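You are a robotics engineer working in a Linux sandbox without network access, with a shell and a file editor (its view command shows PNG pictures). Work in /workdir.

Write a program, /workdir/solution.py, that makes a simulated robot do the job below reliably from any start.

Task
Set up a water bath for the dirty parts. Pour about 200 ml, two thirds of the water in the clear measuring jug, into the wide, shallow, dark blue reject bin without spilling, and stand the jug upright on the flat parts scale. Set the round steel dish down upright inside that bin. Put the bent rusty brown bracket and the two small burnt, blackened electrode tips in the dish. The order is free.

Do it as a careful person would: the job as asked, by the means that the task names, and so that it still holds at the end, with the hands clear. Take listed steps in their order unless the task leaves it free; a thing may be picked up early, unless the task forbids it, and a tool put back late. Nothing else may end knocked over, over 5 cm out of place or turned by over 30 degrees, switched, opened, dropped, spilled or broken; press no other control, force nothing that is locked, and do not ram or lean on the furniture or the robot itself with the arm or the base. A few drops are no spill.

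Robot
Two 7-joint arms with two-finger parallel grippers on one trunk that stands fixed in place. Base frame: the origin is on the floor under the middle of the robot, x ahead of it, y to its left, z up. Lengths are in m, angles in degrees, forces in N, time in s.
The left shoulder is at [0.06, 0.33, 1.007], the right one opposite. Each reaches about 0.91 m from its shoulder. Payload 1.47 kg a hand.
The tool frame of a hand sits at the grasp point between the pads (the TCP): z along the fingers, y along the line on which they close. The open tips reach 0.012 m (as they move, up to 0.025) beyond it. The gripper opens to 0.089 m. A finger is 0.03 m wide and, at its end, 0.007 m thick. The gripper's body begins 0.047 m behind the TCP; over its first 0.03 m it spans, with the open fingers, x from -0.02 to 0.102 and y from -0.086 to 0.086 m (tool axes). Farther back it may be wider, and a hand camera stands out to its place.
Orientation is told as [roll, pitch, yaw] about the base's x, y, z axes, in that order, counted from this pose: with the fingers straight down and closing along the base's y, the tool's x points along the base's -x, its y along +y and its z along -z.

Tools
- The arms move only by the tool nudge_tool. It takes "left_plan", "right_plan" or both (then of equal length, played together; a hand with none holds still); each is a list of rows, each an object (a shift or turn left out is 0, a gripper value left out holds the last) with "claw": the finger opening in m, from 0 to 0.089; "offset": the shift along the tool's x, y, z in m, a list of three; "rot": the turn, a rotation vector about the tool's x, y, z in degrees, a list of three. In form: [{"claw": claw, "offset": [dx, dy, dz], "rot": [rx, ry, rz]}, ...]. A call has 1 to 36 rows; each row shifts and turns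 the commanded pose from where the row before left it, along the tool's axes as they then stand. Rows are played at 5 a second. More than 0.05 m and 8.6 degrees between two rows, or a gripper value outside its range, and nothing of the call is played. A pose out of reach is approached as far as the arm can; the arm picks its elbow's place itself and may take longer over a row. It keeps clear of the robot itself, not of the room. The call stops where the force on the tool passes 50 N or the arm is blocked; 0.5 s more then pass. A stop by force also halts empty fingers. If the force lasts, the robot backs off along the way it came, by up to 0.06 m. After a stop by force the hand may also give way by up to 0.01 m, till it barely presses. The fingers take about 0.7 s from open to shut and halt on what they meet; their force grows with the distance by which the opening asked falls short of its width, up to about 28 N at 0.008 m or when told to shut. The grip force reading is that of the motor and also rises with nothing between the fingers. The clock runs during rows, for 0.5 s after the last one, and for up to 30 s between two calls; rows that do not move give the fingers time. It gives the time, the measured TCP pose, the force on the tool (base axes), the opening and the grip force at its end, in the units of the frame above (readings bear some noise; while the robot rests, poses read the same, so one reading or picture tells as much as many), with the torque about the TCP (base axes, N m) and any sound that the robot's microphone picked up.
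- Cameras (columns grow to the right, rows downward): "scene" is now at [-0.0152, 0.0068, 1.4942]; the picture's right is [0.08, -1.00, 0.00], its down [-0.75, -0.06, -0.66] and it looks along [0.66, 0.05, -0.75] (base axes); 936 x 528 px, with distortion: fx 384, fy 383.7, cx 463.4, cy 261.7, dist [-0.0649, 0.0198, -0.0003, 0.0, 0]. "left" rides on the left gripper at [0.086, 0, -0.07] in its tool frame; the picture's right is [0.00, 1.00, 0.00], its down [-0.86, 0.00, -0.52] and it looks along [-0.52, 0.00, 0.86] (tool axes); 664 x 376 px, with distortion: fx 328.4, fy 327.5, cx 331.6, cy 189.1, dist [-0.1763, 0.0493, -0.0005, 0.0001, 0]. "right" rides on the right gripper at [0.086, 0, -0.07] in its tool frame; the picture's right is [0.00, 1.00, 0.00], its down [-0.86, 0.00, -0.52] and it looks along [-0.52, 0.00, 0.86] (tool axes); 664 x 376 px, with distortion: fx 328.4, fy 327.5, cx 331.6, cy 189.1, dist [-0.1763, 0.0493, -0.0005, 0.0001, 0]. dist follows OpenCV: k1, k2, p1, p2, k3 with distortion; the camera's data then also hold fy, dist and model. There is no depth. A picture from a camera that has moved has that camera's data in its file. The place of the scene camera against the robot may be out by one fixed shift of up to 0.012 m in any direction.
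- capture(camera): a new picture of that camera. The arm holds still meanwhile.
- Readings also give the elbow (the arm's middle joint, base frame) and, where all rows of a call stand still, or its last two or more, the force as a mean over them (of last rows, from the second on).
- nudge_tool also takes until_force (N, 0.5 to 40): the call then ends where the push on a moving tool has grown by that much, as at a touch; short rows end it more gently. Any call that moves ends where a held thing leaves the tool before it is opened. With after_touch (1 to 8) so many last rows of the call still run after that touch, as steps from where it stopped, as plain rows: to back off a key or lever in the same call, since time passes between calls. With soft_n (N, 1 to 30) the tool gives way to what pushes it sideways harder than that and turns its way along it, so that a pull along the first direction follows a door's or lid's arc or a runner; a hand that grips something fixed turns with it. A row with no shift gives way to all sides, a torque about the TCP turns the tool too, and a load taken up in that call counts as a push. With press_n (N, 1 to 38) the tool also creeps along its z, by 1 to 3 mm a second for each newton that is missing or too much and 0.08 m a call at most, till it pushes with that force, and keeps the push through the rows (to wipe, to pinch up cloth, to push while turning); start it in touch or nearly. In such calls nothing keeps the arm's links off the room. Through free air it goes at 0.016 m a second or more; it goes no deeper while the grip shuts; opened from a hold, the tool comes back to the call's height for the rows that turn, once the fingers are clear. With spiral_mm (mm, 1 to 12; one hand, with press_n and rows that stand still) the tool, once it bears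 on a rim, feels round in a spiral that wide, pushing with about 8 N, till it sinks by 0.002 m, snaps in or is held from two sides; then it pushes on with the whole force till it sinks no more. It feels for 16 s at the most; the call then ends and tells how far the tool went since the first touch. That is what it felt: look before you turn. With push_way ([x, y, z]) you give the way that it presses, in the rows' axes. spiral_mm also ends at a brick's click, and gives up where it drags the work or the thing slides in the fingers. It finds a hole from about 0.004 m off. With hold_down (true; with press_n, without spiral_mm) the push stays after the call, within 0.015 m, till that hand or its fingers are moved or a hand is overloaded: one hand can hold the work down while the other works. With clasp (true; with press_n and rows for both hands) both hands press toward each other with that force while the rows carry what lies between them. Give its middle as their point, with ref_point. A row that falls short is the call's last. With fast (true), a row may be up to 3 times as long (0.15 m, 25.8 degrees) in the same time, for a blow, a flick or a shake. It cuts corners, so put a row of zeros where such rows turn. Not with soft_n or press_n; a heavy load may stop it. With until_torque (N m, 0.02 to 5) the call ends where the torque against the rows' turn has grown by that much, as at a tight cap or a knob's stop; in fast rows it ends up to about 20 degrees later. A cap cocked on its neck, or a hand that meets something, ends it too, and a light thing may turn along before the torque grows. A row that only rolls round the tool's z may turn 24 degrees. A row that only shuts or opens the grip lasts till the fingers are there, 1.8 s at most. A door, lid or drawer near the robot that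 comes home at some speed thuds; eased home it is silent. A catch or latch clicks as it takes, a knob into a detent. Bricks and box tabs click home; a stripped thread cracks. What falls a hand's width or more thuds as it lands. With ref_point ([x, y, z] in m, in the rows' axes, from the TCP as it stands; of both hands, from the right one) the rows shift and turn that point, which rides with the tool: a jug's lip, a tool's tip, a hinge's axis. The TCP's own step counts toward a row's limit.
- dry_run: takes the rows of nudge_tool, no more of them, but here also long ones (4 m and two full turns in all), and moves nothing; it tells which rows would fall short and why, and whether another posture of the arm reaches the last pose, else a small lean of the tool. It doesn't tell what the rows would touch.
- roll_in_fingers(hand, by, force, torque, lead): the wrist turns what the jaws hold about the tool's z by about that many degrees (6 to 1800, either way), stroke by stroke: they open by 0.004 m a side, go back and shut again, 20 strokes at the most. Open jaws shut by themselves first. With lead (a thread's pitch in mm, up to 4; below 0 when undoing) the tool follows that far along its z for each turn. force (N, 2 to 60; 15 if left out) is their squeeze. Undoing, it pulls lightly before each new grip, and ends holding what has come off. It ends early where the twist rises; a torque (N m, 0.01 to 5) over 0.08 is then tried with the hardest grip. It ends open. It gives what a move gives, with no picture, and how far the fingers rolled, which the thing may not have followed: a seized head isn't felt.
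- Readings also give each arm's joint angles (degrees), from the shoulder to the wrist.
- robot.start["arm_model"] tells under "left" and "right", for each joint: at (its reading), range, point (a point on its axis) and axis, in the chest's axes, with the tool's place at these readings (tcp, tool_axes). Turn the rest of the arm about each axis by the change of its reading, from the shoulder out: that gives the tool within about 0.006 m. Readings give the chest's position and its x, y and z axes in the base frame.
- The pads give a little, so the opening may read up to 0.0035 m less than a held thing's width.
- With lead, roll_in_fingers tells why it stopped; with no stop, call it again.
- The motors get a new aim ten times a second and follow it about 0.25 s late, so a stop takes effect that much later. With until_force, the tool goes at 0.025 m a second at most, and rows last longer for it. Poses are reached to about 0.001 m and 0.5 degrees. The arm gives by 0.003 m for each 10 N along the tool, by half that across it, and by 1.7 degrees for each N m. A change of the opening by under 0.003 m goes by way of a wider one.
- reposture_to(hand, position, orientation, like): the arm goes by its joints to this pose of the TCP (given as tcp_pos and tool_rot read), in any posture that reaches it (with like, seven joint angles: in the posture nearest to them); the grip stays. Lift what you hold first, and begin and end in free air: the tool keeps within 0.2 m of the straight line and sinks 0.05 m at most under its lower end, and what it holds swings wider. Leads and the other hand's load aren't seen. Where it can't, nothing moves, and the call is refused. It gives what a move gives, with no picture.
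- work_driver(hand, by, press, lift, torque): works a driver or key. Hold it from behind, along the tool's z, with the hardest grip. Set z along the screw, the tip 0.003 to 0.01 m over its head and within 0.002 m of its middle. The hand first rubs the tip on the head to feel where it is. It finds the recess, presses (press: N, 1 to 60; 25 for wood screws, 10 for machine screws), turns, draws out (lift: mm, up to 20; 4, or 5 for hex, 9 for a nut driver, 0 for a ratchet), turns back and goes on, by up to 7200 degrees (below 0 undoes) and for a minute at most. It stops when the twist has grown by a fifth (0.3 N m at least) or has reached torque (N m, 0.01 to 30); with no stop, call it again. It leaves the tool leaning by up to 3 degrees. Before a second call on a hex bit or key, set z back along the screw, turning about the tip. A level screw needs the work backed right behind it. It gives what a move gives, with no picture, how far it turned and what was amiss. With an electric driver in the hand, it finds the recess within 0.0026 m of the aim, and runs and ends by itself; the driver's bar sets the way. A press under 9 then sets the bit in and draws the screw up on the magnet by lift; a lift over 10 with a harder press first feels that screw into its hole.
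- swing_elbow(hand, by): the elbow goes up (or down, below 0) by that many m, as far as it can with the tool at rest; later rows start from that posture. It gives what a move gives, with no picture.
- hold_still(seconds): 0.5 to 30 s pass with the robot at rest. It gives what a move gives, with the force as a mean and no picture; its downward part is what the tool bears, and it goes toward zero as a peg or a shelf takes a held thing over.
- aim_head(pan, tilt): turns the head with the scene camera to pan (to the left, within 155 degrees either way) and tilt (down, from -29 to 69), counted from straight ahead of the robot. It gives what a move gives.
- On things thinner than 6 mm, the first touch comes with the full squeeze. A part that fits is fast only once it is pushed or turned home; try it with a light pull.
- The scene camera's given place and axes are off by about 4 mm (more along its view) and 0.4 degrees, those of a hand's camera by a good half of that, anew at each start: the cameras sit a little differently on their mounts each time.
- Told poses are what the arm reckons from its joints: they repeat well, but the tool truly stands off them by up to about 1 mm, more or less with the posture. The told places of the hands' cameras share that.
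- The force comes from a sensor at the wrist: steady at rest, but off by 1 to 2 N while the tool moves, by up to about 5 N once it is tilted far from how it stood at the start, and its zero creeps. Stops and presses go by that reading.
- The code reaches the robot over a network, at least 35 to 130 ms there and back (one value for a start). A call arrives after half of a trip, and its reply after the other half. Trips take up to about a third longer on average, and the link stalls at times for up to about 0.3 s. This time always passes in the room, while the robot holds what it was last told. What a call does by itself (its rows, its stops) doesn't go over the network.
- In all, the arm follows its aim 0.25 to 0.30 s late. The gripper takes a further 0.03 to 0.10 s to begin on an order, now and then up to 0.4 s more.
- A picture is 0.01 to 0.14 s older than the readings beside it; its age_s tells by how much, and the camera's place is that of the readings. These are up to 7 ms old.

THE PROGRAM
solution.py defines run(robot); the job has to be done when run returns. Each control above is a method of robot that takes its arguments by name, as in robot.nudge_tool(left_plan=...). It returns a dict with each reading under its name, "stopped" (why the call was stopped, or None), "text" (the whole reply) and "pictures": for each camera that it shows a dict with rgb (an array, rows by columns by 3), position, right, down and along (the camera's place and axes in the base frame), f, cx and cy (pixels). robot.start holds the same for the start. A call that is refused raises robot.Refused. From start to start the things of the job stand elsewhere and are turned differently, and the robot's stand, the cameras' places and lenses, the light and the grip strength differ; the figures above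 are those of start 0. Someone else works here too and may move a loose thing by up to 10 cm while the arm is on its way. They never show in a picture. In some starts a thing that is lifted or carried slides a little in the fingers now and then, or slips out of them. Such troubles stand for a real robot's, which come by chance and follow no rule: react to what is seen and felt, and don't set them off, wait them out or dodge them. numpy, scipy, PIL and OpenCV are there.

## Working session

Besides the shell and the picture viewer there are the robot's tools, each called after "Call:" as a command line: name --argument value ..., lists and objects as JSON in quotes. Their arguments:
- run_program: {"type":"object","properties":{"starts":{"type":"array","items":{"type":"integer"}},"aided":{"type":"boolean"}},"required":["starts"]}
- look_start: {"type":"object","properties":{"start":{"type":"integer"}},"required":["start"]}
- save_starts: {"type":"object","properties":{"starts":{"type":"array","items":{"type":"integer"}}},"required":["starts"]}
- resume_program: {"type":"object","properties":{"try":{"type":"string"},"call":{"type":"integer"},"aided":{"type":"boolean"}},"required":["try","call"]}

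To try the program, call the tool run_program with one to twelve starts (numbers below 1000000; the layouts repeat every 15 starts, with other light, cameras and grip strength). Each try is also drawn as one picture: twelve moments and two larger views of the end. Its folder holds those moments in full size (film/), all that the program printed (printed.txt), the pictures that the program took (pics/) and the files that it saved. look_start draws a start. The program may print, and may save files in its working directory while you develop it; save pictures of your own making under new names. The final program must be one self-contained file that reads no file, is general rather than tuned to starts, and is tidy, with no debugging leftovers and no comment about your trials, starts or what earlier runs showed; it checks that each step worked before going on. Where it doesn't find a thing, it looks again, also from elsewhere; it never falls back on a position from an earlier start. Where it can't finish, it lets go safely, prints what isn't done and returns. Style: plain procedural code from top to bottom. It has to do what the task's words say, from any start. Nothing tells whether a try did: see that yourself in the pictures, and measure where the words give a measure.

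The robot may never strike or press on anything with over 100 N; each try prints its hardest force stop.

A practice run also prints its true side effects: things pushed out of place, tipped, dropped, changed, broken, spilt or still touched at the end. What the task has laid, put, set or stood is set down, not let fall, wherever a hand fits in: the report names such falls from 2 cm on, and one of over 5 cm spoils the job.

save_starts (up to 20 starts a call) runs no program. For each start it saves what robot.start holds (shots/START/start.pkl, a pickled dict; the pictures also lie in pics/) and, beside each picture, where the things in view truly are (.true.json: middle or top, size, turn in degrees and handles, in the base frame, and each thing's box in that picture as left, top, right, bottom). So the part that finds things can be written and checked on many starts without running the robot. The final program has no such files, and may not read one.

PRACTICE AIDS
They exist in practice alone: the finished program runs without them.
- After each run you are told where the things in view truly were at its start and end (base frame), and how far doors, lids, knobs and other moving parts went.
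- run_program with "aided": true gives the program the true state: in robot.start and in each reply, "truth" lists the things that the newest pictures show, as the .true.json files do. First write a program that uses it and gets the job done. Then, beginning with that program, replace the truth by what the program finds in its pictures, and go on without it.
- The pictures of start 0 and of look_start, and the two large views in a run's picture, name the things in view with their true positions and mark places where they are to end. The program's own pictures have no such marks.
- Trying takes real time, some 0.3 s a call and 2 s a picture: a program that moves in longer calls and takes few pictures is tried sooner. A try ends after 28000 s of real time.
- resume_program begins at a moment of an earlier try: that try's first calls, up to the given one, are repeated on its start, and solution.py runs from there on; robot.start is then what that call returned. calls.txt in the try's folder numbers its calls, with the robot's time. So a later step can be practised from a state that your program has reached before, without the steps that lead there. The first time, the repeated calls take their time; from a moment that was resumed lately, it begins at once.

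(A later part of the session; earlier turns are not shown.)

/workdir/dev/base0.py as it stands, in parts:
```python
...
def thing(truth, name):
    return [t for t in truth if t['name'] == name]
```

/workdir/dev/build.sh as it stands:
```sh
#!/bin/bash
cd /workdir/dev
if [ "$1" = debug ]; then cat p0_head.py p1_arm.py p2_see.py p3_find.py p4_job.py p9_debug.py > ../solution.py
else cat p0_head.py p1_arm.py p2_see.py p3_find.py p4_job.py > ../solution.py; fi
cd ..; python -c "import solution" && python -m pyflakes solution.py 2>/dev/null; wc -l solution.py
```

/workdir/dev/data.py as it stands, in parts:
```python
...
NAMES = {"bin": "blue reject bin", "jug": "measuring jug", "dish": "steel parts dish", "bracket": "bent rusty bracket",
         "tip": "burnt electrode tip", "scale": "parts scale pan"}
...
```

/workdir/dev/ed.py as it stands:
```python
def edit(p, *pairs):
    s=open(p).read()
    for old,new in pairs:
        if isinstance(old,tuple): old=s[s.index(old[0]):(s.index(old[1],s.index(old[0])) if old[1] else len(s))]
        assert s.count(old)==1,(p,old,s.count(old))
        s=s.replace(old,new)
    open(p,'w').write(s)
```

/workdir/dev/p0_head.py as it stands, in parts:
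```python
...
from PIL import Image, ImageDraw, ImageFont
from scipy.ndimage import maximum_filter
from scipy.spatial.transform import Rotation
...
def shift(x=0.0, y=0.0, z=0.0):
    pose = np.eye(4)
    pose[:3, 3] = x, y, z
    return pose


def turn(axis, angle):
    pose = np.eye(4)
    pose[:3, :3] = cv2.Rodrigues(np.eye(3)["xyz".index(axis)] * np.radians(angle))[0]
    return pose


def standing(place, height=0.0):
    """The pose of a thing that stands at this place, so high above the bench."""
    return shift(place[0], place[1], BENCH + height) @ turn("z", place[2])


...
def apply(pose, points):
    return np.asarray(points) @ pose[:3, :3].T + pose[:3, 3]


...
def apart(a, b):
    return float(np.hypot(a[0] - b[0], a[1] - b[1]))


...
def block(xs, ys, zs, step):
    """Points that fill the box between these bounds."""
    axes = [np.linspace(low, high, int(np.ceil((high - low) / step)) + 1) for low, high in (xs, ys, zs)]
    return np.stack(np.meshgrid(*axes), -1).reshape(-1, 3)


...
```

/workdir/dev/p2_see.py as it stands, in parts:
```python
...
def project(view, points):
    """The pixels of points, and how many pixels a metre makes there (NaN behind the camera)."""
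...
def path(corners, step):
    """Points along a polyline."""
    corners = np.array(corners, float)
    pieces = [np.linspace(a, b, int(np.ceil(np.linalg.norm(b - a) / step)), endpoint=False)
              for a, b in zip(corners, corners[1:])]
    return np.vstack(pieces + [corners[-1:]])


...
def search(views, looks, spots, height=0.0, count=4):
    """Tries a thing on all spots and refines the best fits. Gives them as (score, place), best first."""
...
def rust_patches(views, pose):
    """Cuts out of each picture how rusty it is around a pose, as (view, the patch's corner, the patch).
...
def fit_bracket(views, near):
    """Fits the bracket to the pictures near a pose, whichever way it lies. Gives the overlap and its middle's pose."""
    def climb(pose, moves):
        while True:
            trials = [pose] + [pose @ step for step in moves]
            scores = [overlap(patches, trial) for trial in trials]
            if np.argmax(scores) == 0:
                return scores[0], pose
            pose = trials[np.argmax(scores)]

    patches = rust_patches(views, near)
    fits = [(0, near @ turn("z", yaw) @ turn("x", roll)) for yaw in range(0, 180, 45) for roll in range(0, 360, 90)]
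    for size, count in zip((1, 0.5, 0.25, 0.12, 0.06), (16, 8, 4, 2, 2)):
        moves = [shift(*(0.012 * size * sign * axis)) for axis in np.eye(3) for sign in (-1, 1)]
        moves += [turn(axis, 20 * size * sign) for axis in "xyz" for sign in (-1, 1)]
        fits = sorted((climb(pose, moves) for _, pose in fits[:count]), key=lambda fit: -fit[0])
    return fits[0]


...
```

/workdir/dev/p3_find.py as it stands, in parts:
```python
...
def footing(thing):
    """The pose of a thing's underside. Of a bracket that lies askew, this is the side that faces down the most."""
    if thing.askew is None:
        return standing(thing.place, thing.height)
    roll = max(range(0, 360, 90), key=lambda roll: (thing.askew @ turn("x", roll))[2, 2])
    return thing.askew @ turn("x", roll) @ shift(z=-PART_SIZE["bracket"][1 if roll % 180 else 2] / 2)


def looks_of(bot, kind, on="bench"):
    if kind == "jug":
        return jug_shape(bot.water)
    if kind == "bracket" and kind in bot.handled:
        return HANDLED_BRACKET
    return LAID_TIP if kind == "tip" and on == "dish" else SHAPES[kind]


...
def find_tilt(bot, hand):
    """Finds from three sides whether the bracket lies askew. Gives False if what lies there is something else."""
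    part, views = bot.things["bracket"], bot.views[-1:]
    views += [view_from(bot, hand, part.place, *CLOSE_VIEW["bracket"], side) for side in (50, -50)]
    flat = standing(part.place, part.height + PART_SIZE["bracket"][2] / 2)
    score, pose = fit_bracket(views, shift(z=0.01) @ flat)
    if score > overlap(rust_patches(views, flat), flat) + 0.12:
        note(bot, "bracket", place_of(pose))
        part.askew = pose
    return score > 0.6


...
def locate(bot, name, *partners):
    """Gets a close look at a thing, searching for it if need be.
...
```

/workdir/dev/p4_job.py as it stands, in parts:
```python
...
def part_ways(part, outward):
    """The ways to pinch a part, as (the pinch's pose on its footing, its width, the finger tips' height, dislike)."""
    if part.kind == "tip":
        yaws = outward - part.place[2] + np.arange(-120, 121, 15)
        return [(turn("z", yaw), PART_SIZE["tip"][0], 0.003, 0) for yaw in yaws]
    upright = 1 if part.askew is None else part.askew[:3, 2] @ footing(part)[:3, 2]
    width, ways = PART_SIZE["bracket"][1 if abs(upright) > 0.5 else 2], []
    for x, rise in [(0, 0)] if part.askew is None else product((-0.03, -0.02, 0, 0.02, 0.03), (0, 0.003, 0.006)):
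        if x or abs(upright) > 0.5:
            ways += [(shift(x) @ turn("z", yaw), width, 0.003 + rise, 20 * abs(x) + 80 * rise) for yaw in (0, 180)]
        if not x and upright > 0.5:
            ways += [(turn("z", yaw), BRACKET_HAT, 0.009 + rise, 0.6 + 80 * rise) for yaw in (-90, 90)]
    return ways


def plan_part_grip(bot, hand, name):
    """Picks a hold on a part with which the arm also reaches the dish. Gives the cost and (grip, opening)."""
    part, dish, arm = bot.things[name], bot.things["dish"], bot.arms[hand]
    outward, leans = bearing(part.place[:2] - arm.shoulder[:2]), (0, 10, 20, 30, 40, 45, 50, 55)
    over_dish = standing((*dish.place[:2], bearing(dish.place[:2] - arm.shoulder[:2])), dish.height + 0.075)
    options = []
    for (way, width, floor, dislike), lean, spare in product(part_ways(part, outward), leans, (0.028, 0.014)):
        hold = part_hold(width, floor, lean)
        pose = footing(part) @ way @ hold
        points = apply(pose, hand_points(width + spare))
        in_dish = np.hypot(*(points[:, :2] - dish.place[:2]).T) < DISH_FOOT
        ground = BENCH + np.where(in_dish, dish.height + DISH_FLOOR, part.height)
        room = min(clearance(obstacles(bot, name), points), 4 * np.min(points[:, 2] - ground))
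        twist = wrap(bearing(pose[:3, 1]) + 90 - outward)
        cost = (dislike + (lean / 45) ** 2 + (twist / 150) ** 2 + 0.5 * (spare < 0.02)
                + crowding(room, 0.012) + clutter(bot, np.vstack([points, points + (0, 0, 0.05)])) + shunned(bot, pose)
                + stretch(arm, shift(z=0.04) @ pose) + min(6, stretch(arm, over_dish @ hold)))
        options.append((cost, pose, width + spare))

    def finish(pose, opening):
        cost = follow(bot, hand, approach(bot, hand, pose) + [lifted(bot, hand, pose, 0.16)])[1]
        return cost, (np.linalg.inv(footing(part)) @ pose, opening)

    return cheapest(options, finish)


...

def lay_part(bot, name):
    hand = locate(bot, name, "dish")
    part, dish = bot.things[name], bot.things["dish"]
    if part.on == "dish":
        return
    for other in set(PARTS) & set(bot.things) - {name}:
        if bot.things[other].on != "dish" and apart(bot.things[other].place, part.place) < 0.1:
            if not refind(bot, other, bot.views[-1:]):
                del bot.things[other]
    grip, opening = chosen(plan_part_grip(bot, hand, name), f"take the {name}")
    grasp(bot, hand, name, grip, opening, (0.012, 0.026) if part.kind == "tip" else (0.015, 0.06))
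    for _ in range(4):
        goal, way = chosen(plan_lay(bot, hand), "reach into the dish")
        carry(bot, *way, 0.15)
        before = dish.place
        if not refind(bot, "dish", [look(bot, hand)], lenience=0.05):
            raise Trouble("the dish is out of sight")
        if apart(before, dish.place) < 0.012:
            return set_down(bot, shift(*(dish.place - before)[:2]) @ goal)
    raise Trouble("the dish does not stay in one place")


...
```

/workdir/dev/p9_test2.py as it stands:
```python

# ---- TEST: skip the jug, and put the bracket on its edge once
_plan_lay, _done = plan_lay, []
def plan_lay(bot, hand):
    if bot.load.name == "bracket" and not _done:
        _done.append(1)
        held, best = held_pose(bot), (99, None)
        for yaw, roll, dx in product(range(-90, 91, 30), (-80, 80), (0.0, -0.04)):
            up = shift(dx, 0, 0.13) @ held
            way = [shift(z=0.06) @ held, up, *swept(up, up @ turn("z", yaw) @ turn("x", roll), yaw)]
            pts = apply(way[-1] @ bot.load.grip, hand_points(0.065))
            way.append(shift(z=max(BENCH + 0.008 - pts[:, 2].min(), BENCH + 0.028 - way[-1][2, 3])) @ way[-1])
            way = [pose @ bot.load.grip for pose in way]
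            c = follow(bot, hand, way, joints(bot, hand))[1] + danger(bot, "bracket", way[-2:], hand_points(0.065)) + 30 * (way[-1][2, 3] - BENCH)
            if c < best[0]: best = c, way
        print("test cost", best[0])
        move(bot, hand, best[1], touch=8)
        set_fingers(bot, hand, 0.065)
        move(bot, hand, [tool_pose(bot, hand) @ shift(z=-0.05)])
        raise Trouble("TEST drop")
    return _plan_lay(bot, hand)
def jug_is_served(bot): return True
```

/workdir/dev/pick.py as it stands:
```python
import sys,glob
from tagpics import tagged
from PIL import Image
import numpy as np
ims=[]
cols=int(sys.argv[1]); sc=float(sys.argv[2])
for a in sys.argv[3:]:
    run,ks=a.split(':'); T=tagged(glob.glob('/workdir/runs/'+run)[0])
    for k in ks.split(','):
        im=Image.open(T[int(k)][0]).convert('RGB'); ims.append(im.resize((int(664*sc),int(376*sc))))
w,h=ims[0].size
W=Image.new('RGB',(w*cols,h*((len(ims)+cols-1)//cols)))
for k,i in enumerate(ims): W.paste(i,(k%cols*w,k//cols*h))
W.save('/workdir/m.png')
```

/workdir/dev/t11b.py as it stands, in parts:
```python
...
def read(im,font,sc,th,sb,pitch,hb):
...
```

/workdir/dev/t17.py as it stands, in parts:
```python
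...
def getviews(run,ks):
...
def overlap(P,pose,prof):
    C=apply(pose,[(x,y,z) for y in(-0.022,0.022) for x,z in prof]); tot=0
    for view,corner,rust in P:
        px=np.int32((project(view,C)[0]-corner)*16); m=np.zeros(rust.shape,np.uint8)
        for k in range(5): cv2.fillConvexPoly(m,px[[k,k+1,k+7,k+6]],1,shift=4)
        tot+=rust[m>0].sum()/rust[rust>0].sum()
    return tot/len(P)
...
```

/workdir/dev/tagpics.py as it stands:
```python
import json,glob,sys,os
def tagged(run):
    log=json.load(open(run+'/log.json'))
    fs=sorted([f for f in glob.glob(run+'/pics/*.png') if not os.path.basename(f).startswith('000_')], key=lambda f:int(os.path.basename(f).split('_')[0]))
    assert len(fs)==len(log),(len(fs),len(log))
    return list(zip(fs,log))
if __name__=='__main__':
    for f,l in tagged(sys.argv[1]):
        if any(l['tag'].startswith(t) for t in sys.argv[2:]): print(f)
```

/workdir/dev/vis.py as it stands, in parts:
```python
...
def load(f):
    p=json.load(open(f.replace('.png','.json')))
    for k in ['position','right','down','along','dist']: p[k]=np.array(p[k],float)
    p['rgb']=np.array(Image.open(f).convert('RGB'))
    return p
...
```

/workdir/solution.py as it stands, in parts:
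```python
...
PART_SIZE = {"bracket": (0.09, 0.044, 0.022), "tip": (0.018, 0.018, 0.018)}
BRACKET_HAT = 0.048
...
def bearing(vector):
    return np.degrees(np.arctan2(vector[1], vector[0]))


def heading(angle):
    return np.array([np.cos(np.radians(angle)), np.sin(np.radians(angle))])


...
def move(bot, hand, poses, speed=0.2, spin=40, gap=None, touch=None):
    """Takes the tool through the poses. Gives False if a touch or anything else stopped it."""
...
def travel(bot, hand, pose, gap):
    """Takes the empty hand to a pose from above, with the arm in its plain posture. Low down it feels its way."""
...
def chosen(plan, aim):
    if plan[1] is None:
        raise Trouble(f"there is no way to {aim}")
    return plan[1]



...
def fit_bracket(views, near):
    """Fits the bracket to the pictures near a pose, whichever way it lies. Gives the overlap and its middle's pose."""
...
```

```bash
cd /workdir; for s in 3 14; do grep "TILT 0\|GRASPED br\|TROUBLE" runs/027_start$s/trace.txt | cut -c1-130; echo; done; grep -v "move  off" runs/027_start8/trace.txt | sed -n '22,62p' | cut -c1-160; echo;  grep "TILT 0\|GRASPED br\|TROUBLE\|shut\|take the br\|move the\|in dish br" runs/027_start12/trace.txt | cut -c1-150
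```

```text
  54.5    GRASPED bracket tcp [0.821 0.16  0.932] z [ 0.5   0.04 -0.87] gap 0.044 F [0.7, 0.8, -0.6] q [17, 47, -4, 65, -11, 40, 2
  67.9 !! TROUBLE Trouble('TEST drop')
 128.6    TILT 0.94 [0.762 0.179 0.904] x [ 0.998  0.    -0.066] z [0.066 0.021 0.998] 0.6s
 148.9    GRASPED bracket tcp [0.754 0.179 0.931] z [ 0.35  0.01 -0.94] gap 0.0436 F [0.9, 0.6, -0.2] q [14, 36, -1, 80, -6, 45, 1

  54.8    GRASPED bracket tcp [0.752 0.464 0.931] z [ 0.22  0.26 -0.94] gap 0.044 F [0.3, 0.2, -0.3] q [-6, 38, -2, 74, -15, 54, 5
  62.4 !! TROUBLE Trouble('TEST drop')
 131.4    TILT 0.87 [0.687 0.622 0.915] x [ 0.952 -0.304  0.042] z [-0.054 -0.031  0.998] 0.6s
 151.7    GRASPED bracket tcp [0.684 0.622 0.931] z [ 0.47 -0.15 -0.87] gap 0.044 F [0.3, 0.6, 0.0] q [-33, 32, 3, 88, 30, 44, -66
 154.8 !! TROUBLE Trouble('the left hand was stopped in row 11 (left hand): the held thing left the tool; the commanded pose is no
 220.7    TILT 0.93 [0.726 0.675 0.92 ] x [-0.982 -0.107  0.153] z [-0.155  0.008 -0.988] 0.5s
 236.7    GRASPED bracket tcp [0.693 0.671 0.945] z [ 0.58  0.08 -0.81] gap 0.044 F [0.9, 0.5, 0.2] q [-34, 30, 5, 93, 25, 25, -45

  51.8    GRASPED bracket tcp [0.683 0.326 0.93 ] z [ 0.34  0.06 -0.94] gap 0.0439 F [-0.1, -0.1, 0.1] q [0, 18, 1, 106, -7, 36, 17]
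  64.4 !! TROUBLE Trouble('TEST drop')
  76.8    move the force on the tool changed by as much as w off [ 0.001 -0.     0.002] tcp [0.683 0.326 0.925] z [ 0.34  0.06 -0.94] gap 0.0647 F [-0.2, 0.3, 0
  85.1 look #6 left view_from<close_in
  85.1    refind dish True [0.414 0.253 0.   ] on bench err 0mm | 0.78@0 0.32@22 0.29@21 0.28@18 0.0s
  91.7 look #7 left view_from<close_in
  91.7    refind bracket True [ 0.689  0.353 10.   ] on bench err 6mm yaw -30 TILT 90 | 0.17@0 0.17@0 0.12@30 0.07@18 0.0s
 100.9 look #8 left view_from<find_tilt
 112.1 look #9 left view_from<find_tilt
 112.1    TILT 0.82 [0.687 0.349 0.925] x [ 0.799  0.601 -0.036] z [ 0.6   -0.799 -0.017] 0.6s
 112.1    grip opening 0.050 clutter 0.00 0.5s
 112.1    plan take the bracket: cost 0.65
 125.6 look #10 left grasp<outer
 125.6    refind bracket True [ 0.687  0.349 36.945] on bench err 2mm yaw -3 TILT 90 | 0.17@4 0.17@4 0.12@32 0.07@15 0.0s
 130.4    shut 0.0221
 130.4    GRASPED bracket tcp [0.669 0.336 0.936] z [ 0.24  0.2  -0.95] gap 0.0221 F [0.0, 0.3, 0.6] q [4, 19, -1, 102, -17, 46, 50]
 130.4    lay free True room 0.0074 carry 0.062 tilt 10 0.6s
 130.4    plan reach into the dish: cost 1.53
 134.4 look #11 left lay_part<achieve
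 134.4    refind dish True [0.414 0.255 0.   ] on bench err 2mm | 0.64@0 0.31@21 0.28@13 0.27@23 0.0s
 146.6 look #12 left view_from<close_in
 146.6    refind dish True [0.416 0.253 0.   ] on bench err 2mm | 0.78@0 0.34@20 0.24@22 0.18@76 0.0s
 146.6    in dish bracket 0/1 [] 0.11 0.11 0.10 0.08 0.0s
 154.7 look #13 left view_from<part_is_laid
 154.7    in dish bracket 0/1 [] 0.26 0.19 0.13 0.10 0.0s
 165.9 look #14 left view_from<part_is_laid
 165.9    in dish bracket 0/1 [] 0.22 0.16 0.15 0.15 0.0s
 175.0 look #15 left view_from<close_in
 175.0    refind bracket False [ 0.403  0.283 82.5  ] on bench err 19mm yaw 28 TILT 90 | 0.13@27 0.13@3 0.08@37 0.05@53 0.1s
 184.0 look #16 left view_from<close_in
 184.0    refind bracket True [ 0.416  0.302 78.75 ] on bench err 41mm yaw 24 TILT 90 | 0.24@0 0.18@38 0.16@18 0.15@16 0.0s
 190.4 look #17 left view_from<find_tilt
 201.3 look #18 left view_from<find_tilt
 201.3    TILT 0.32 [0.407 0.27  0.923] x [-0.34  -0.396  0.853] z [ 0.832 -0.549  0.077] 0.5s
 208.1 look #19 left view_from<close_in
 208.1    refind bracket True [ 0.407  0.287 82.5  ] on bench err 24mm yaw 28 TILT 90 | 0.17@0 0.12@20 0.06@33 0.05@57 0.1s
 211.4 look #20 left view_from<close_in
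 211.4    refind bracket True [ 0.384  0.259 20.   ] on bench err 17mm yaw -35 TILT 90 | 0.14@0 0.12@0 0.11@11 0.11@33 0.1s
 214.7 look #21 left view_from<close_in
 214.7    refind bracket False [ 0.384  0.259 20.   ] on bench err 17mm yaw -35 TILT 90 | 0.10@19 0.06@35 0.03@33 -0.01@35 0.0s
 221.9 look #22 left view_from<close_in

  38.0    plan take the bracket: cost 1.05
  55.0    shut 0.0483
  55.0    GRASPED bracket tcp [0.83  0.33  0.937] z [ 0.5  -0.04 -0.86] gap 0.0483 F [0.0, -0.3, 1.1] q [-2, 43, 2, 73, 2, 35, -7]
  64.3    move the arm was blocked (hand on something outsid off [ 0.    -0.     0.056] tcp [0.818 0.362 1.044] z [ 0.46 -0.85  0.27] gap 0.0483 F [-0
  66.3 !! TROUBLE Trouble('TEST drop')
 126.3    TILT 0.97 [0.759 0.329 0.91 ] x [-0.949  0.293 -0.112] z [ 0.117  0.    -0.993] 0.7s
 126.3    plan take the bracket: cost 0.46
 142.8    move the force on the tool changed by as much as w off [-0.     0.001  0.01 ] tcp [0.775 0.325 0.94 ] z [ 0.28 -0.05 -0.96] gap 0.072 F [-0.
 144.4 !! TROUBLE Trouble('the fingers got no hold of the bracket')
 186.7    TILT 0.97 [0.806 0.35  0.91 ] x [ 0.946 -0.298  0.128] z [ 0.125 -0.031 -0.992] 0.5s
 186.7    plan take the bracket: cost 0.21
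 204.5    shut 0.0
 207.6 !! TROUBLE Trouble('the fingers got no hold of the bracket')
 246.0    TILT 0.97 [0.804 0.339 0.909] x [ 0.954 -0.278  0.108] z [ 0.104 -0.03  -0.994] 0.6s
 246.0    plan take the bracket: cost 1.61
 262.7    move the force on the tool changed by as much as w off [0.    0.    0.014] tcp [0.771 0.349 0.945] z [ 0.42 -0.13 -0.9 ] gap 0.072 F [-0.3, 
 264.2 !! TROUBLE Trouble('the fingers got no hold of the bracket')
 301.3    TILT 0.97 [0.804 0.339 0.91 ] x [ 0.954 -0.278  0.108] z [ 0.104 -0.03  -0.994] 0.6s
 301.3    plan take the bracket: cost 2.21
 320.8    shut 0.0
 324.4 !! TROUBLE Trouble('the fingers got no hold of the bracket')
 373.9    shut 0.0176
 381.1    move the force on the tool changed by as much as w off [0.    0.    0.008] tcp [0.638 0.524 0.945] z [ 0.17 -0.02 -0.98] gap 0.0176 F [-0.1,
 418.3    shut 0.0176
 426.1    move the force on the tool changed by as much as w off [0.001 0.001 0.008] tcp [0.593 0.522 0.943] z [ 0.01 -0.   -1.  ] gap 0.0176 F [0.1, 
 467.1    shut 0.0048
 484.2    move the force on the tool changed by as much as w off [0.001 0.002 0.008] tcp [0.586 0.279 0.946] z [ 0.48 -0.33 -0.81] gap 0.0048 F [-0.1,
 527.8    TILT 0.97 [0.812 0.354 0.91 ] x [ 0.924 -0.366  0.109] z [ 0.109 -0.02  -0.994] 0.6s
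 527.8    plan take the bracket: cost 0.87
 546.0    shut 0.0445
 546.0    GRASPED bracket tcp [0.826 0.349 0.932] z [ 0.56 -0.2  -0.81] gap 0.0445 F [0.0, -0.1, 2.8] q [-7, 41, 4, 78, 23, 30, -43]
 559.5    move the force on the tool changed by as much as w off [0.001 0.001 0.026] tcp [0.567 0.217 0.968] z [-0.2   0.46 -0.87] gap 0.0445 F [-0.3,
 571.0    in dish bracket 1/1 [[0.014, -0.019]] 0.63 0.59 0.59 0.55 0.0s
```

```bash
cd /workdir/dev; python pick.py 4 0.7 '027_start8:12,13,14,15,16,17,18,19'; grep -v "move  off" ../runs/027_start12/trace.txt | sed -n '26,75p' | grep "refind br\|grasp\|move the\|shut\|TILT" | cut -c1-170
```

```text
  97.3    refind bracket True [  0.759   0.33  162.5  ] on bench err 2mm yaw -0 TILT 180 | 0.79@0 0.79@0 0.60@18 0.60@18 0.1s
 104.6    refind bracket True [  0.767   0.328 163.75 ] on bench err 8mm yaw 1 TILT 180 | 0.72@0 0.72@0 0.70@10 0.61@11 0.1s
 126.3    TILT 0.97 [0.759 0.329 0.91 ] x [-0.949  0.293 -0.112] z [ 0.117  0.    -0.993] 0.7s
 139.2 look #11 left grasp<outer
 139.2    refind bracket True [  0.759   0.329 162.829] on bench err 1mm yaw -0 TILT 180 | 0.72@8 0.72@8 0.70@1 0.61@19 0.0s
 142.8    move the force on the tool changed by as much as w off [-0.     0.001  0.01 ] tcp [0.775 0.325 0.94 ] z [ 0.28 -0.05 -0.96] gap 0.072 F [-0.5, -0.3, 1.6] q [0, 
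 157.2    refind bracket True [  0.818   0.347 167.5  ] on bench err 12mm yaw 4 TILT 180 | 0.67@0 0.67@0 0.64@12 0.64@12 0.0s
 164.4    refind bracket True [  0.805   0.351 163.75 ] on bench err 2mm yaw 1 TILT 180 | 0.70@0 0.70@0 0.70@0 0.61@20 0.0s
 186.7    TILT 0.97 [0.806 0.35  0.91 ] x [ 0.946 -0.298  0.128] z [ 0.125 -0.031 -0.992] 0.5s
 198.8 look #17 left grasp<outer
 198.8    refind bracket True [  0.806   0.35  -17.473] on bench err 1mm yaw -0 TILT 180 | 0.70@1 0.70@1 0.70@1 0.61@19 0.0s
 204.5    shut 0.0
 223.4    refind bracket True [  0.804   0.338 -16.25 ] on bench err 1mm yaw 1 TILT 180 | 0.74@0 0.74@0 0.63@18 0.63@18 0.0s
 246.0    TILT 0.97 [0.804 0.339 0.909] x [ 0.954 -0.278  0.108] z [ 0.104 -0.03  -0.994] 0.6s
 259.4 look #22 left grasp<outer
 259.4    refind bracket True [  0.804   0.339 -16.25 ] on bench err 2mm yaw 1 TILT 180 | 0.74@1 0.74@1 0.63@19 0.63@19 0.0s
 262.7    move the force on the tool changed by as much as w off [0.    0.    0.014] tcp [0.771 0.349 0.945] z [ 0.42 -0.13 -0.9 ] gap 0.072 F [-0.3, 0.4, 0.0] q [-6, 32,
 278.4    refind bracket True [  0.812   0.337 -16.25 ] on bench err 8mm yaw 1 TILT 180 | 0.72@0 0.72@0 0.70@10 0.61@11 0.0s
 301.3    TILT 0.97 [0.804 0.339 0.91 ] x [ 0.954 -0.278  0.108] z [ 0.104 -0.03  -0.994] 0.6s
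```

View /workdir/m.png

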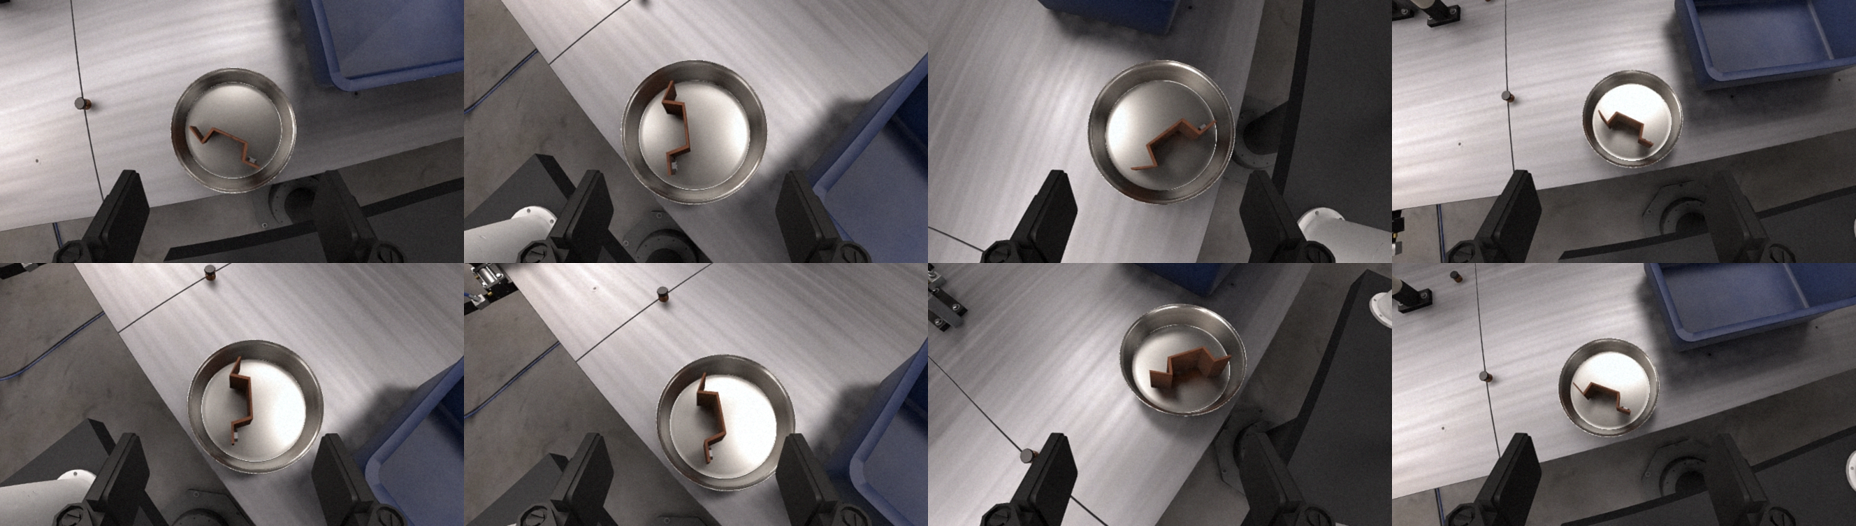

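```bash
cd /workdir/dev; cat > t25.py <<'E'
from t17 import getviews
from t2 import *
import re
from multiprocessing import Pool
def cases(run):
    L=open(f'/workdir/runs/{run}/trace.txt').read().split('\n'); out=[]; C=[]
    for i,l in enumerate(L):
        if 'TILT 0' in l and len(C)<8:
            k=int(re.search(r'#(\d+)',L[i-1])[1]); r=[x for x in L[:i] if 'refind bracket True' in x][-1]
            C.append((k,np.array(re.search(r'\[(.*?)\]',r)[1].split(),float),0.014*('on dish' in r)))
    if not C: return []
    ks=sorted({k-j for k,_,_ in C for j in range(3)}); V=dict(zip(ks,getviews(run,ks)))
    for k,place,h in C:
        vs=[V[k-2],V[k-1],V[k]]; t=[x for v in vs for x in v.l['truth'] if x['name']==NAMES['bracket']]
        for v in vs: v.rgb=None
        out.append((run,k,vs,place,h,np.array(t[0]['centre']) if t else None,t[0].get('tilt',0) if t else None))
    return out
if __name__=='__main__':
    with Pool(2) as p: C=sum(p.map(cases,[os.path.basename(r) for r in sorted(glob.glob('/workdir/runs/02[567]_*'))]),[])
    pickle.dump(C,open('/tmp/tilt.pkl','wb'))
E
python t25.py; cat > t26.py <<'E'
from t2 import *
C=pickle.load(open('/tmp/tilt.pkl','rb'))
def test(fit):
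    for run,k,vs,place,h,c,tilt in C:
        flat=standing(place,h+0.011); t=time.time(); s,p=fit(vs,shift(z=0.01)@flat)
        print(run[:3],run[9:],k,'true tilt',tilt,'start %.0f'%(1000*apart(place,c)),'flat %.2f free %.2f'%(overlap(rust_patches(vs,flat),flat),s),'err %.0f tilt %.0f %.1fs'%(1000*np.linalg.norm(p[:3,3]-c),np.degrees(np.arccos(p[2,2])),time.time()-t))
if __name__=='__main__': test(fit_bracket)
E
python t26.py
```

```text
025 4 10 true tilt 0 start 3 flat 0.85 free 0.90 err 2 tilt 5 0.6s
025 4 15 true tilt 0 start 3 flat 0.83 free 0.90 err 1 tilt 4 0.6s
025 4 20 true tilt 0 start 4 flat 0.77 free 0.83 err 2 tilt 4 0.5s
025 4 24 true tilt 0 start 4 flat 0.75 free 0.83 err 2 tilt 5 0.5s
025 4 29 true tilt 0 start 4 flat 0.75 free 0.83 err 2 tilt 4 0.5s
025 4 33 true tilt 0 start 4 flat 0.77 free 0.83 err 2 tilt 3 0.5s
025 4 37 true tilt 0 start 4 flat 0.76 free 0.83 err 2 tilt 3 0.5s
025 4 41 true tilt 0 start 4 flat 0.76 free 0.83 err 2 tilt 2 0.5s
025 5 13 true tilt 24 start 6 flat 0.58 free 0.79 err 5 tilt 34 0.7s
025 6 12 true tilt 24 start 2 flat 0.40 free 0.94 err 2 tilt 31 0.6s
025 8 12 true tilt 20 start 15 flat 0.58 free 0.84 err 1 tilt 23 0.7s
026 12 12 true tilt 17 start 6 flat 0.76 free 0.92 err 2 tilt 11 0.6s
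026 14 13 true tilt 35 start 6 flat 0.71 free 0.89 err 6 tilt 29 0.6s
026 4 11 true tilt 16 start 4 flat 0.66 free 0.84 err 3 tilt 11 0.5s
026 7 9 true tilt 0 start 2 flat 0.87 free 0.92 err 1 tilt 8 0.6s
026 9 12 true tilt 24 start 15 flat 0.57 free 0.92 err 5 tilt 31 0.7s
027 12 10 true tilt 180 start 8 flat 0.74 free 0.97 err 2 tilt 174 0.7s
027 12 16 true tilt 180 start 2 flat 0.76 free 0.97 err 3 tilt 175 0.5s
027 12 21 true tilt 180 start 1 flat 0.77 free 0.97 err 2 tilt 174 0.6s
027 12 26 true tilt 180 start 8 flat 0.74 free 0.97 err 2 tilt 173 0.7s
027 12 49 true tilt 180 start 9 flat 0.71 free 0.97 err 2 tilt 173 0.6s
027 14 12 true tilt 0 start 7 flat 0.79 free 0.86 err 5 tilt 4 0.6s
027 14 21 true tilt 180 start 7 flat 0.77 free 0.93 err 8 tilt 171 0.6s
027 3 10 true tilt 0 start 1 flat 0.86 free 0.94 err 7 tilt 4 0.6s
027 8 9 true tilt 90 start 6 flat -1.04 free 0.82 err 2 tilt 91 0.6s
027 8 18 true tilt 90 start 41 flat -0.56 free 0.32 err 32 tilt 73 0.6s
027 8 25 true tilt 90 start 37 flat -0.62 free 0.24 err 21 tilt 96 0.6s
027 8 29 true tilt 90 start 21 flat -0.69 free 0.58 err 4 tilt 92 0.5s
027 8 34 true tilt 90 start 25 flat -0.51 free 0.54 err 4 tilt 92 0.6s
027 8 40 true tilt 90 start 39 flat -0.49 free 0.30 err 28 tilt 73 0.6s
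027 8 44 true tilt 90 start 41 flat -0.50 free 0.28 err 29 tilt 74 0.5s
027 8 50 true tilt 90 start 28 flat -0.55 free 0.55 err 3 tilt 93 0.6s
```

```bash
cd /workdir/dev; python - <<'E'
from ed import edit
edit('p0_head.py',('from scipy.ndimage import maximum_filter','from scipy.ndimage import center_of_mass, maximum_filter'))
edit('p2_see.py',('''    patches = rust_patches(views, near)
    fits = [(0, near @ turn("z", yaw) @ turn("x", roll)) for yaw in range(0, 180, 45) for roll in range(0, 360, 90)]
    for size, count in zip((1, 0.5, 0.25, 0.12, 0.06), (16, 8, 4, 2, 2)):
''','''    patches, offsets = rust_patches(views, near), block((-0.05, 0.05), (-0.05, 0.05), (0, 0.03), 0.003)
    misses = [project(view, apply(near, offsets))[0] - corner - center_of_mass(np.maximum(rust.T, 1e-6))
              for view, corner, rust in patches]
    middle = near @ shift(*offsets[np.square(misses).sum((0, 2)).argmin()])
    fits = [(0, middle @ turn("z", yaw) @ turn("x", roll)) for yaw in range(0, 180, 30) for roll in range(0, 360, 90)]
    for size, count in zip((1, 0.5, 0.25, 0.12, 0.06), (24, 12, 4, 2, 2)):
'''))
E
sed -i 's/shift(z=0.01)@flat/flat/' t26.py; python t26.py | tail -26
```

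```text
025 4 37 true tilt 0 start 4 flat 0.76 free 0.83 err 2 tilt 4 0.8s
025 4 41 true tilt 0 start 4 flat 0.76 free 0.83 err 3 tilt 2 0.9s
025 5 13 true tilt 24 start 6 flat 0.58 free 0.79 err 5 tilt 34 0.8s
025 6 12 true tilt 24 start 2 flat 0.40 free 0.94 err 2 tilt 30 0.8s
025 8 12 true tilt 20 start 15 flat 0.58 free 0.84 err 1 tilt 24 0.9s
026 12 12 true tilt 17 start 6 flat 0.76 free 0.92 err 2 tilt 11 0.8s
026 14 13 true tilt 35 start 6 flat 0.71 free 0.88 err 5 tilt 28 0.7s
026 4 11 true tilt 16 start 4 flat 0.66 free 0.84 err 3 tilt 13 0.8s
026 7 9 true tilt 0 start 2 flat 0.87 free 0.92 err 1 tilt 9 0.8s
026 9 12 true tilt 24 start 15 flat 0.57 free 0.92 err 5 tilt 32 0.8s
027 12 10 true tilt 180 start 8 flat 0.74 free 0.97 err 2 tilt 174 0.8s
027 12 16 true tilt 180 start 2 flat 0.76 free 0.97 err 2 tilt 174 0.8s
027 12 21 true tilt 180 start 1 flat 0.77 free 0.97 err 2 tilt 174 0.8s
027 12 26 true tilt 180 start 8 flat 0.74 free 0.97 err 2 tilt 174 0.8s
027 12 49 true tilt 180 start 9 flat 0.71 free 0.97 err 2 tilt 173 0.7s
027 14 12 true tilt 0 start 7 flat 0.79 free 0.86 err 6 tilt 7 0.8s
027 14 21 true tilt 180 start 7 flat 0.77 free 0.93 err 8 tilt 170 0.7s
027 3 10 true tilt 0 start 1 flat 0.86 free 0.94 err 7 tilt 4 0.8s
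027 8 9 true tilt 90 start 6 flat -1.04 free 0.82 err 3 tilt 91 0.8s
027 8 18 true tilt 90 start 41 flat -0.56 free 0.56 err 3 tilt 93 0.8s
027 8 25 true tilt 90 start 37 flat -0.62 free 0.55 err 4 tilt 92 0.8s
027 8 29 true tilt 90 start 21 flat -0.69 free 0.56 err 5 tilt 92 0.8s
027 8 34 true tilt 90 start 25 flat -0.51 free 0.55 err 2 tilt 93 0.8s
027 8 40 true tilt 90 start 39 flat -0.49 free 0.57 err 3 tilt 93 0.8s
027 8 44 true tilt 90 start 41 flat -0.50 free 0.55 err 2 tilt 93 0.8s
027 8 50 true tilt 90 start 28 flat -0.55 free 0.55 err 3 tilt 92 0.8s
```

```bash
cd /workdir/dev; python - <<'E'
from ed import edit
edit('p3_find.py',('''    score, pose = fit_bracket(views, shift(z=0.01) @ flat)
''','''    score, pose = fit_bracket(views, flat)
'''),('return score > 0.6','return score > 0.45'),
('''def looks_of(bot''','''def uprightness(thing):
    """1 for a thing that lies the right way up, -1 for one that is upside down and 0 for one on its edge."""
    return 1 if thing.askew is None else round(thing.askew[:3, 2] @ footing(thing)[:3, 2])


def looks_of(bot'''))
edit('p4_job.py',(('''    upright = 1 if part.askew''','def plan_part_grip'),'''    _, width, height = PART_SIZE["bracket"]
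    if uprightness(part) == 0:
        return [(turn("z", yaw), height, width - 0.01, 0) for yaw in (0, 180)]
    ways = []
    for x, rise in [(0, 0)] if part.askew is None else product((-0.03, -0.02, 0, 0.02, 0.03), (0, 0.003, 0.006)):
        if x or uprightness(part) > 0:
            ways += [(shift(x) @ turn("z", yaw), width, 0.003 + rise, 20 * abs(x) + 80 * rise) for yaw in (0, 180)]
        if not x and uprightness(part) > 0:
            ways += [(turn("z", yaw), BRACKET_HAT, 0.009 + rise, 0.6 + 80 * rise) for yaw in (-90, 90)]
    return ways


'''),('''def lay_part(bot, name):
    hand = locate(bot, name, "dish")
    part, dish = bot.things[name], bot.things["dish"]
''','''def lay_flat(bot, hand):
    """Eases the bracket, which stands on its edge, over onto its feet with one open finger."""
    part = bot.things["bracket"]
    grip, opening = chosen(plan_part_grip(bot, hand, "bracket"), "reach the bracket")
    bot.tried.append(footing(part) @ grip)
    travel(bot, hand, bot.tried[-1], opening)
    move(bot, hand, [shift(*(-0.045 * heading(bearing(part.askew[:3, 2])))) @ bot.tried[-1]], touch=6)


def lay_part(bot, name):
    hand = locate(bot, name, "dish")
    part, dish = bot.things[name], bot.things["dish"]
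    if uprightness(part) == 0:
        return lay_flat(bot, hand)
'''))
E
sed -i 's/range(-90, 91, 30), (-80, 80), (0.0, -0.04)/range(-90, 91, 30), (-85, 85), (0.0, -0.04, -0.1)/' p9_test2.py; cat >> p9_test2.py <<'E'
def dish_is_placed(bot): return True
PARTS = ("bracket",)
E
./build.sh debug; cat p9_test2.py >> ../solution.py
```

```text
1640 solution.py
```

Call:
run_program --starts '[8,23,12,11,10,4]' --aided true

```text
start 8: the program ran to its end; ended at 221 s after 119 calls; force stops 0; side effects: none; picture: runs/028_start8/film.png
truly, at the start (base frame, m): measuring jug middle [0.597, -0.309, 0.972], turned 31.0 degrees; blue reject bin middle [0.539, -0.022, 0.95], turned 180.0 degrees; parts scale pan top [0.556, -0.53, 0.918], turned 90.0 degrees; steel parts dish middle [0.414, 0.253, 0.921], turned -109.0 degrees; reject bin top [0.539, -0.022, 0.904], turned 180.0 degrees; bent rusty bracket middle [0.685, 0.325, 0.911], turned 10.0 degrees; burnt electrode tip middle [0.495, 0.455, 0.909], turned 146.0 degrees; burnt electrode tip middle [0.73, 0.498, 0.909], turned 95.0 degrees
truly, at the end (base frame, m): measuring jug middle [0.597, -0.309, 0.972], turned 31.0 degrees; blue reject bin middle [0.539, -0.022, 0.95], turned 180.0 degrees; parts scale pan top [0.556, -0.53, 0.918], turned 90.0 degrees; steel parts dish middle [0.414, 0.253, 0.921], turned -109.0 degrees; reject bin top [0.539, -0.022, 0.904], turned 180.0 degrees; bent rusty bracket middle [0.41, 0.242, 0.925], turned -21.0 degrees; burnt electrode tip middle [0.495, 0.455, 0.909], turned 146.0 degrees; burnt electrode tip middle [0.73, 0.498, 0.909], turned 95.0 degrees
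Trouble: the fingers got no hold of the bracket.
test cost 2.339094633933898
Trouble: TEST drop.
The water bath is set up.
clock 221.2 pictures 23 water 300

start 23: the program ran to its end; ended at 168 s after 86 calls; force stops 0; side effects: none; picture: runs/028_start23/film.png
truly, at the start (base frame, m): measuring jug middle [0.597, -0.308, 0.972], turned 31.0 degrees; blue reject bin middle [0.539, -0.022, 0.95], turned 180.0 degrees; parts scale pan top [0.556, -0.53, 0.918], turned 90.0 degrees; steel parts dish middle [0.414, 0.253, 0.921], turned -109.0 degrees; reject bin top [0.539, -0.022, 0.904], turned 180.0 degrees; bent rusty bracket middle [0.685, 0.325, 0.911], turned 10.0 degrees; burnt electrode tip middle [0.495, 0.455, 0.909], turned 146.0 degrees; burnt electrode tip middle [0.73, 0.498, 0.909], turned 95.0 degrees
truly, at the end (base frame, m): measuring jug middle [0.597, -0.308, 0.972], turned 31.0 degrees; blue reject bin middle [0.539, -0.022, 0.95], turned 180.0 degrees; parts scale pan top [0.556, -0.53, 0.918], turned 90.0 degrees; steel parts dish middle [0.414, 0.253, 0.921], turned -109.0 degrees; reject bin top [0.539, -0.022, 0.904], turned 180.0 degrees; bent rusty bracket middle [0.429, 0.255, 0.925], turned -46.0 degrees; burnt electrode tip middle [0.495, 0.455, 0.909], turned 146.0 degrees; burnt electrode tip middle [0.73, 0.498, 0.909], turned 95.0 degrees
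test cost 2.364883151790904
Trouble: TEST drop.
The water bath is set up.
clock 167.9 pictures 16 water 300

start 12: the program ran to its end; ended at 681 s after 378 calls; force stops 0; side effects: none; picture: runs/028_start12/film.png
truly, at the start (base frame, m): measuring jug middle [0.565, -0.055, 0.972], turned 2.0 degrees; blue reject bin middle [0.579, 0.231, 0.95], turned -176.0 degrees; parts scale pan top [0.642, -0.259, 0.918], turned 90.0 degrees; steel parts dish middle [0.63, 0.521, 0.921], turned 90.0 degrees; reject bin top [0.579, 0.231, 0.904], turned -176.0 degrees; bent rusty bracket middle [0.835, 0.328, 0.911], turned -95.0 degrees; burnt electrode tip middle [0.57, 0.697, 0.909], turned 150.0 degrees; burnt electrode tip middle [0.513, 0.542, 0.909], turned -65.0 degrees
truly, at the end (base frame, m): measuring jug middle [0.565, -0.055, 0.972], turned 2.0 degrees; blue reject bin middle [0.579, 0.231, 0.95], turned -176.0 degrees; parts scale pan top [0.642, -0.259, 0.918], turned 90.0 degrees; steel parts dish middle [0.539, 0.721, 0.921], turned 76.0 degrees; reject bin top [0.579, 0.231, 0.904], turned -176.0 degrees; bent rusty bracket middle [0.571, 0.646, 0.922], turned 23.0 degrees; burnt electrode tip middle [0.513, 0.542, 0.909], turned -65.0 degrees
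test cost 15.95937099560232
Trouble: TEST drop.
Not done: put the bracket in the dish.
clock 681.0 pictures 61 water 300

start 11: the program ran to its end; ended at 143 s after 83 calls; force stops 0; side effects: none; picture: runs/028_start11/film.png
truly, at the start (base frame, m): measuring jug middle [0.694, -0.334, 0.972], turned -79.0 degrees; blue reject bin middle [0.708, 0.007, 0.95], turned -91.0 degrees; parts scale pan top [0.624, -0.53, 0.918], turned 90.0 degrees; steel parts dish middle [0.641, 0.207, 0.921], turned -89.0 degrees; reject bin top [0.708, 0.007, 0.904], turned -91.0 degrees; bent rusty bracket middle [0.757, 0.326, 0.911], turned 91.0 degrees; burnt electrode tip middle [0.579, 0.564, 0.909], turned -159.0 degrees; burnt electrode tip middle [0.812, 0.322, 0.909], turned -169.0 degrees
truly, at the end (base frame, m): measuring jug middle [0.694, -0.334, 0.972], turned -79.0 degrees; blue reject bin middle [0.708, 0.007, 0.95], turned -91.0 degrees; parts scale pan top [0.624, -0.53, 0.918], turned 90.0 degrees; steel parts dish middle [0.641, 0.207, 0.921], turned -89.0 degrees; reject bin top [0.708, 0.007, 0.904], turned -91.0 degrees; bent rusty bracket middle [0.63, 0.209, 0.925], turned 91.0 degrees; burnt electrode tip middle [0.579, 0.564, 0.909], turned -159.0 degrees; burnt electrode tip middle [0.812, 0.322, 0.909], turned -169.0 degrees
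test cost 1.7295481207594596
Trouble: TEST drop.
The water bath is set up.
clock 143.3 pictures 14 water 300

start 10: the program ran to its end; ended at 177 s after 88 calls; force stops 0; side effects: none; picture: runs/028_start10/film.png
truly, at the start (base frame, m): measuring jug middle [0.591, -0.395, 0.972], turned 151.0 degrees; blue reject bin middle [0.513, -0.141, 0.95], turned 105.0 degrees; parts scale pan top [0.542, -0.635, 0.918], turned 90.0 degrees; steel parts dish middle [0.526, 0.12, 0.921], turned -90.0 degrees; reject bin top [0.513, -0.141, 0.904], turned 105.0 degrees; bent rusty bracket middle [0.783, 0.158, 0.911], turned -27.0 degrees; burnt electrode tip middle [0.532, 0.457, 0.909], turned -69.0 degrees; burnt electrode tip middle [0.61, 0.322, 0.909], turned 44.0 degrees
truly, at the end (base frame, m): measuring jug middle [0.591, -0.395, 0.972], turned 151.0 degrees; blue reject bin middle [0.513, -0.141, 0.95], turned 105.0 degrees; parts scale pan top [0.542, -0.635, 0.918], turned 90.0 degrees; steel parts dish middle [0.526, 0.12, 0.921], turned -90.0 degrees; reject bin top [0.513, -0.141, 0.904], turned 105.0 degrees; bent rusty bracket middle [0.515, 0.109, 0.925], turned -35.0 degrees; burnt electrode tip middle [0.532, 0.457, 0.909], turned -69.0 degrees; burnt electrode tip middle [0.61, 0.322, 0.909], turned 44.0 degrees
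test cost 2.3605748677160765
Trouble: TEST drop.
The water bath is set up.
clock 177.4 pictures 16 water 300

start 4: the program ran to its end; ended at 166 s after 89 calls; force stops 0; side effects: none; picture: runs/028_start4/film.png
truly, at the start (base frame, m): measuring jug middle [0.662, -0.104, 0.972], turned 15.0 degrees; blue reject bin middle [0.692, 0.218, 0.95], turned 89.0 degrees; parts scale pan top [0.692, -0.328, 0.918], turned 90.0 degrees; steel parts dish middle [0.613, 0.465, 0.921], turned 3.0 degrees; reject bin top [0.692, 0.218, 0.904], turned 89.0 degrees; bent rusty bracket middle [0.796, 0.459, 0.911], turned -153.0 degrees; burnt electrode tip middle [0.642, 0.581, 0.909], turned -107.0 degrees; burnt electrode tip middle [0.611, 0.762, 0.909], turned 160.0 degrees
truly, at the end (base frame, m): measuring jug middle [0.662, -0.104, 0.972], turned 15.0 degrees; blue reject bin middle [0.692, 0.218, 0.95], turned 89.0 degrees; parts scale pan top [0.692, -0.328, 0.918], turned 90.0 degrees; steel parts dish middle [0.614, 0.462, 0.921], turned 5.0 degrees; reject bin top [0.692, 0.218, 0.904], turned 89.0 degrees; bent rusty bracket middle [0.619, 0.451, 0.925], turned 173.0 degrees; burnt electrode tip middle [0.642, 0.581, 0.909], turned -107.0 degrees; burnt electrode tip middle [0.611, 0.762, 0.909], turned 160.0 degrees
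test cost 2.4651738857857532
Trouble: TEST drop.
The water bath is set up.
clock 165.6 pictures 16 water 300
```

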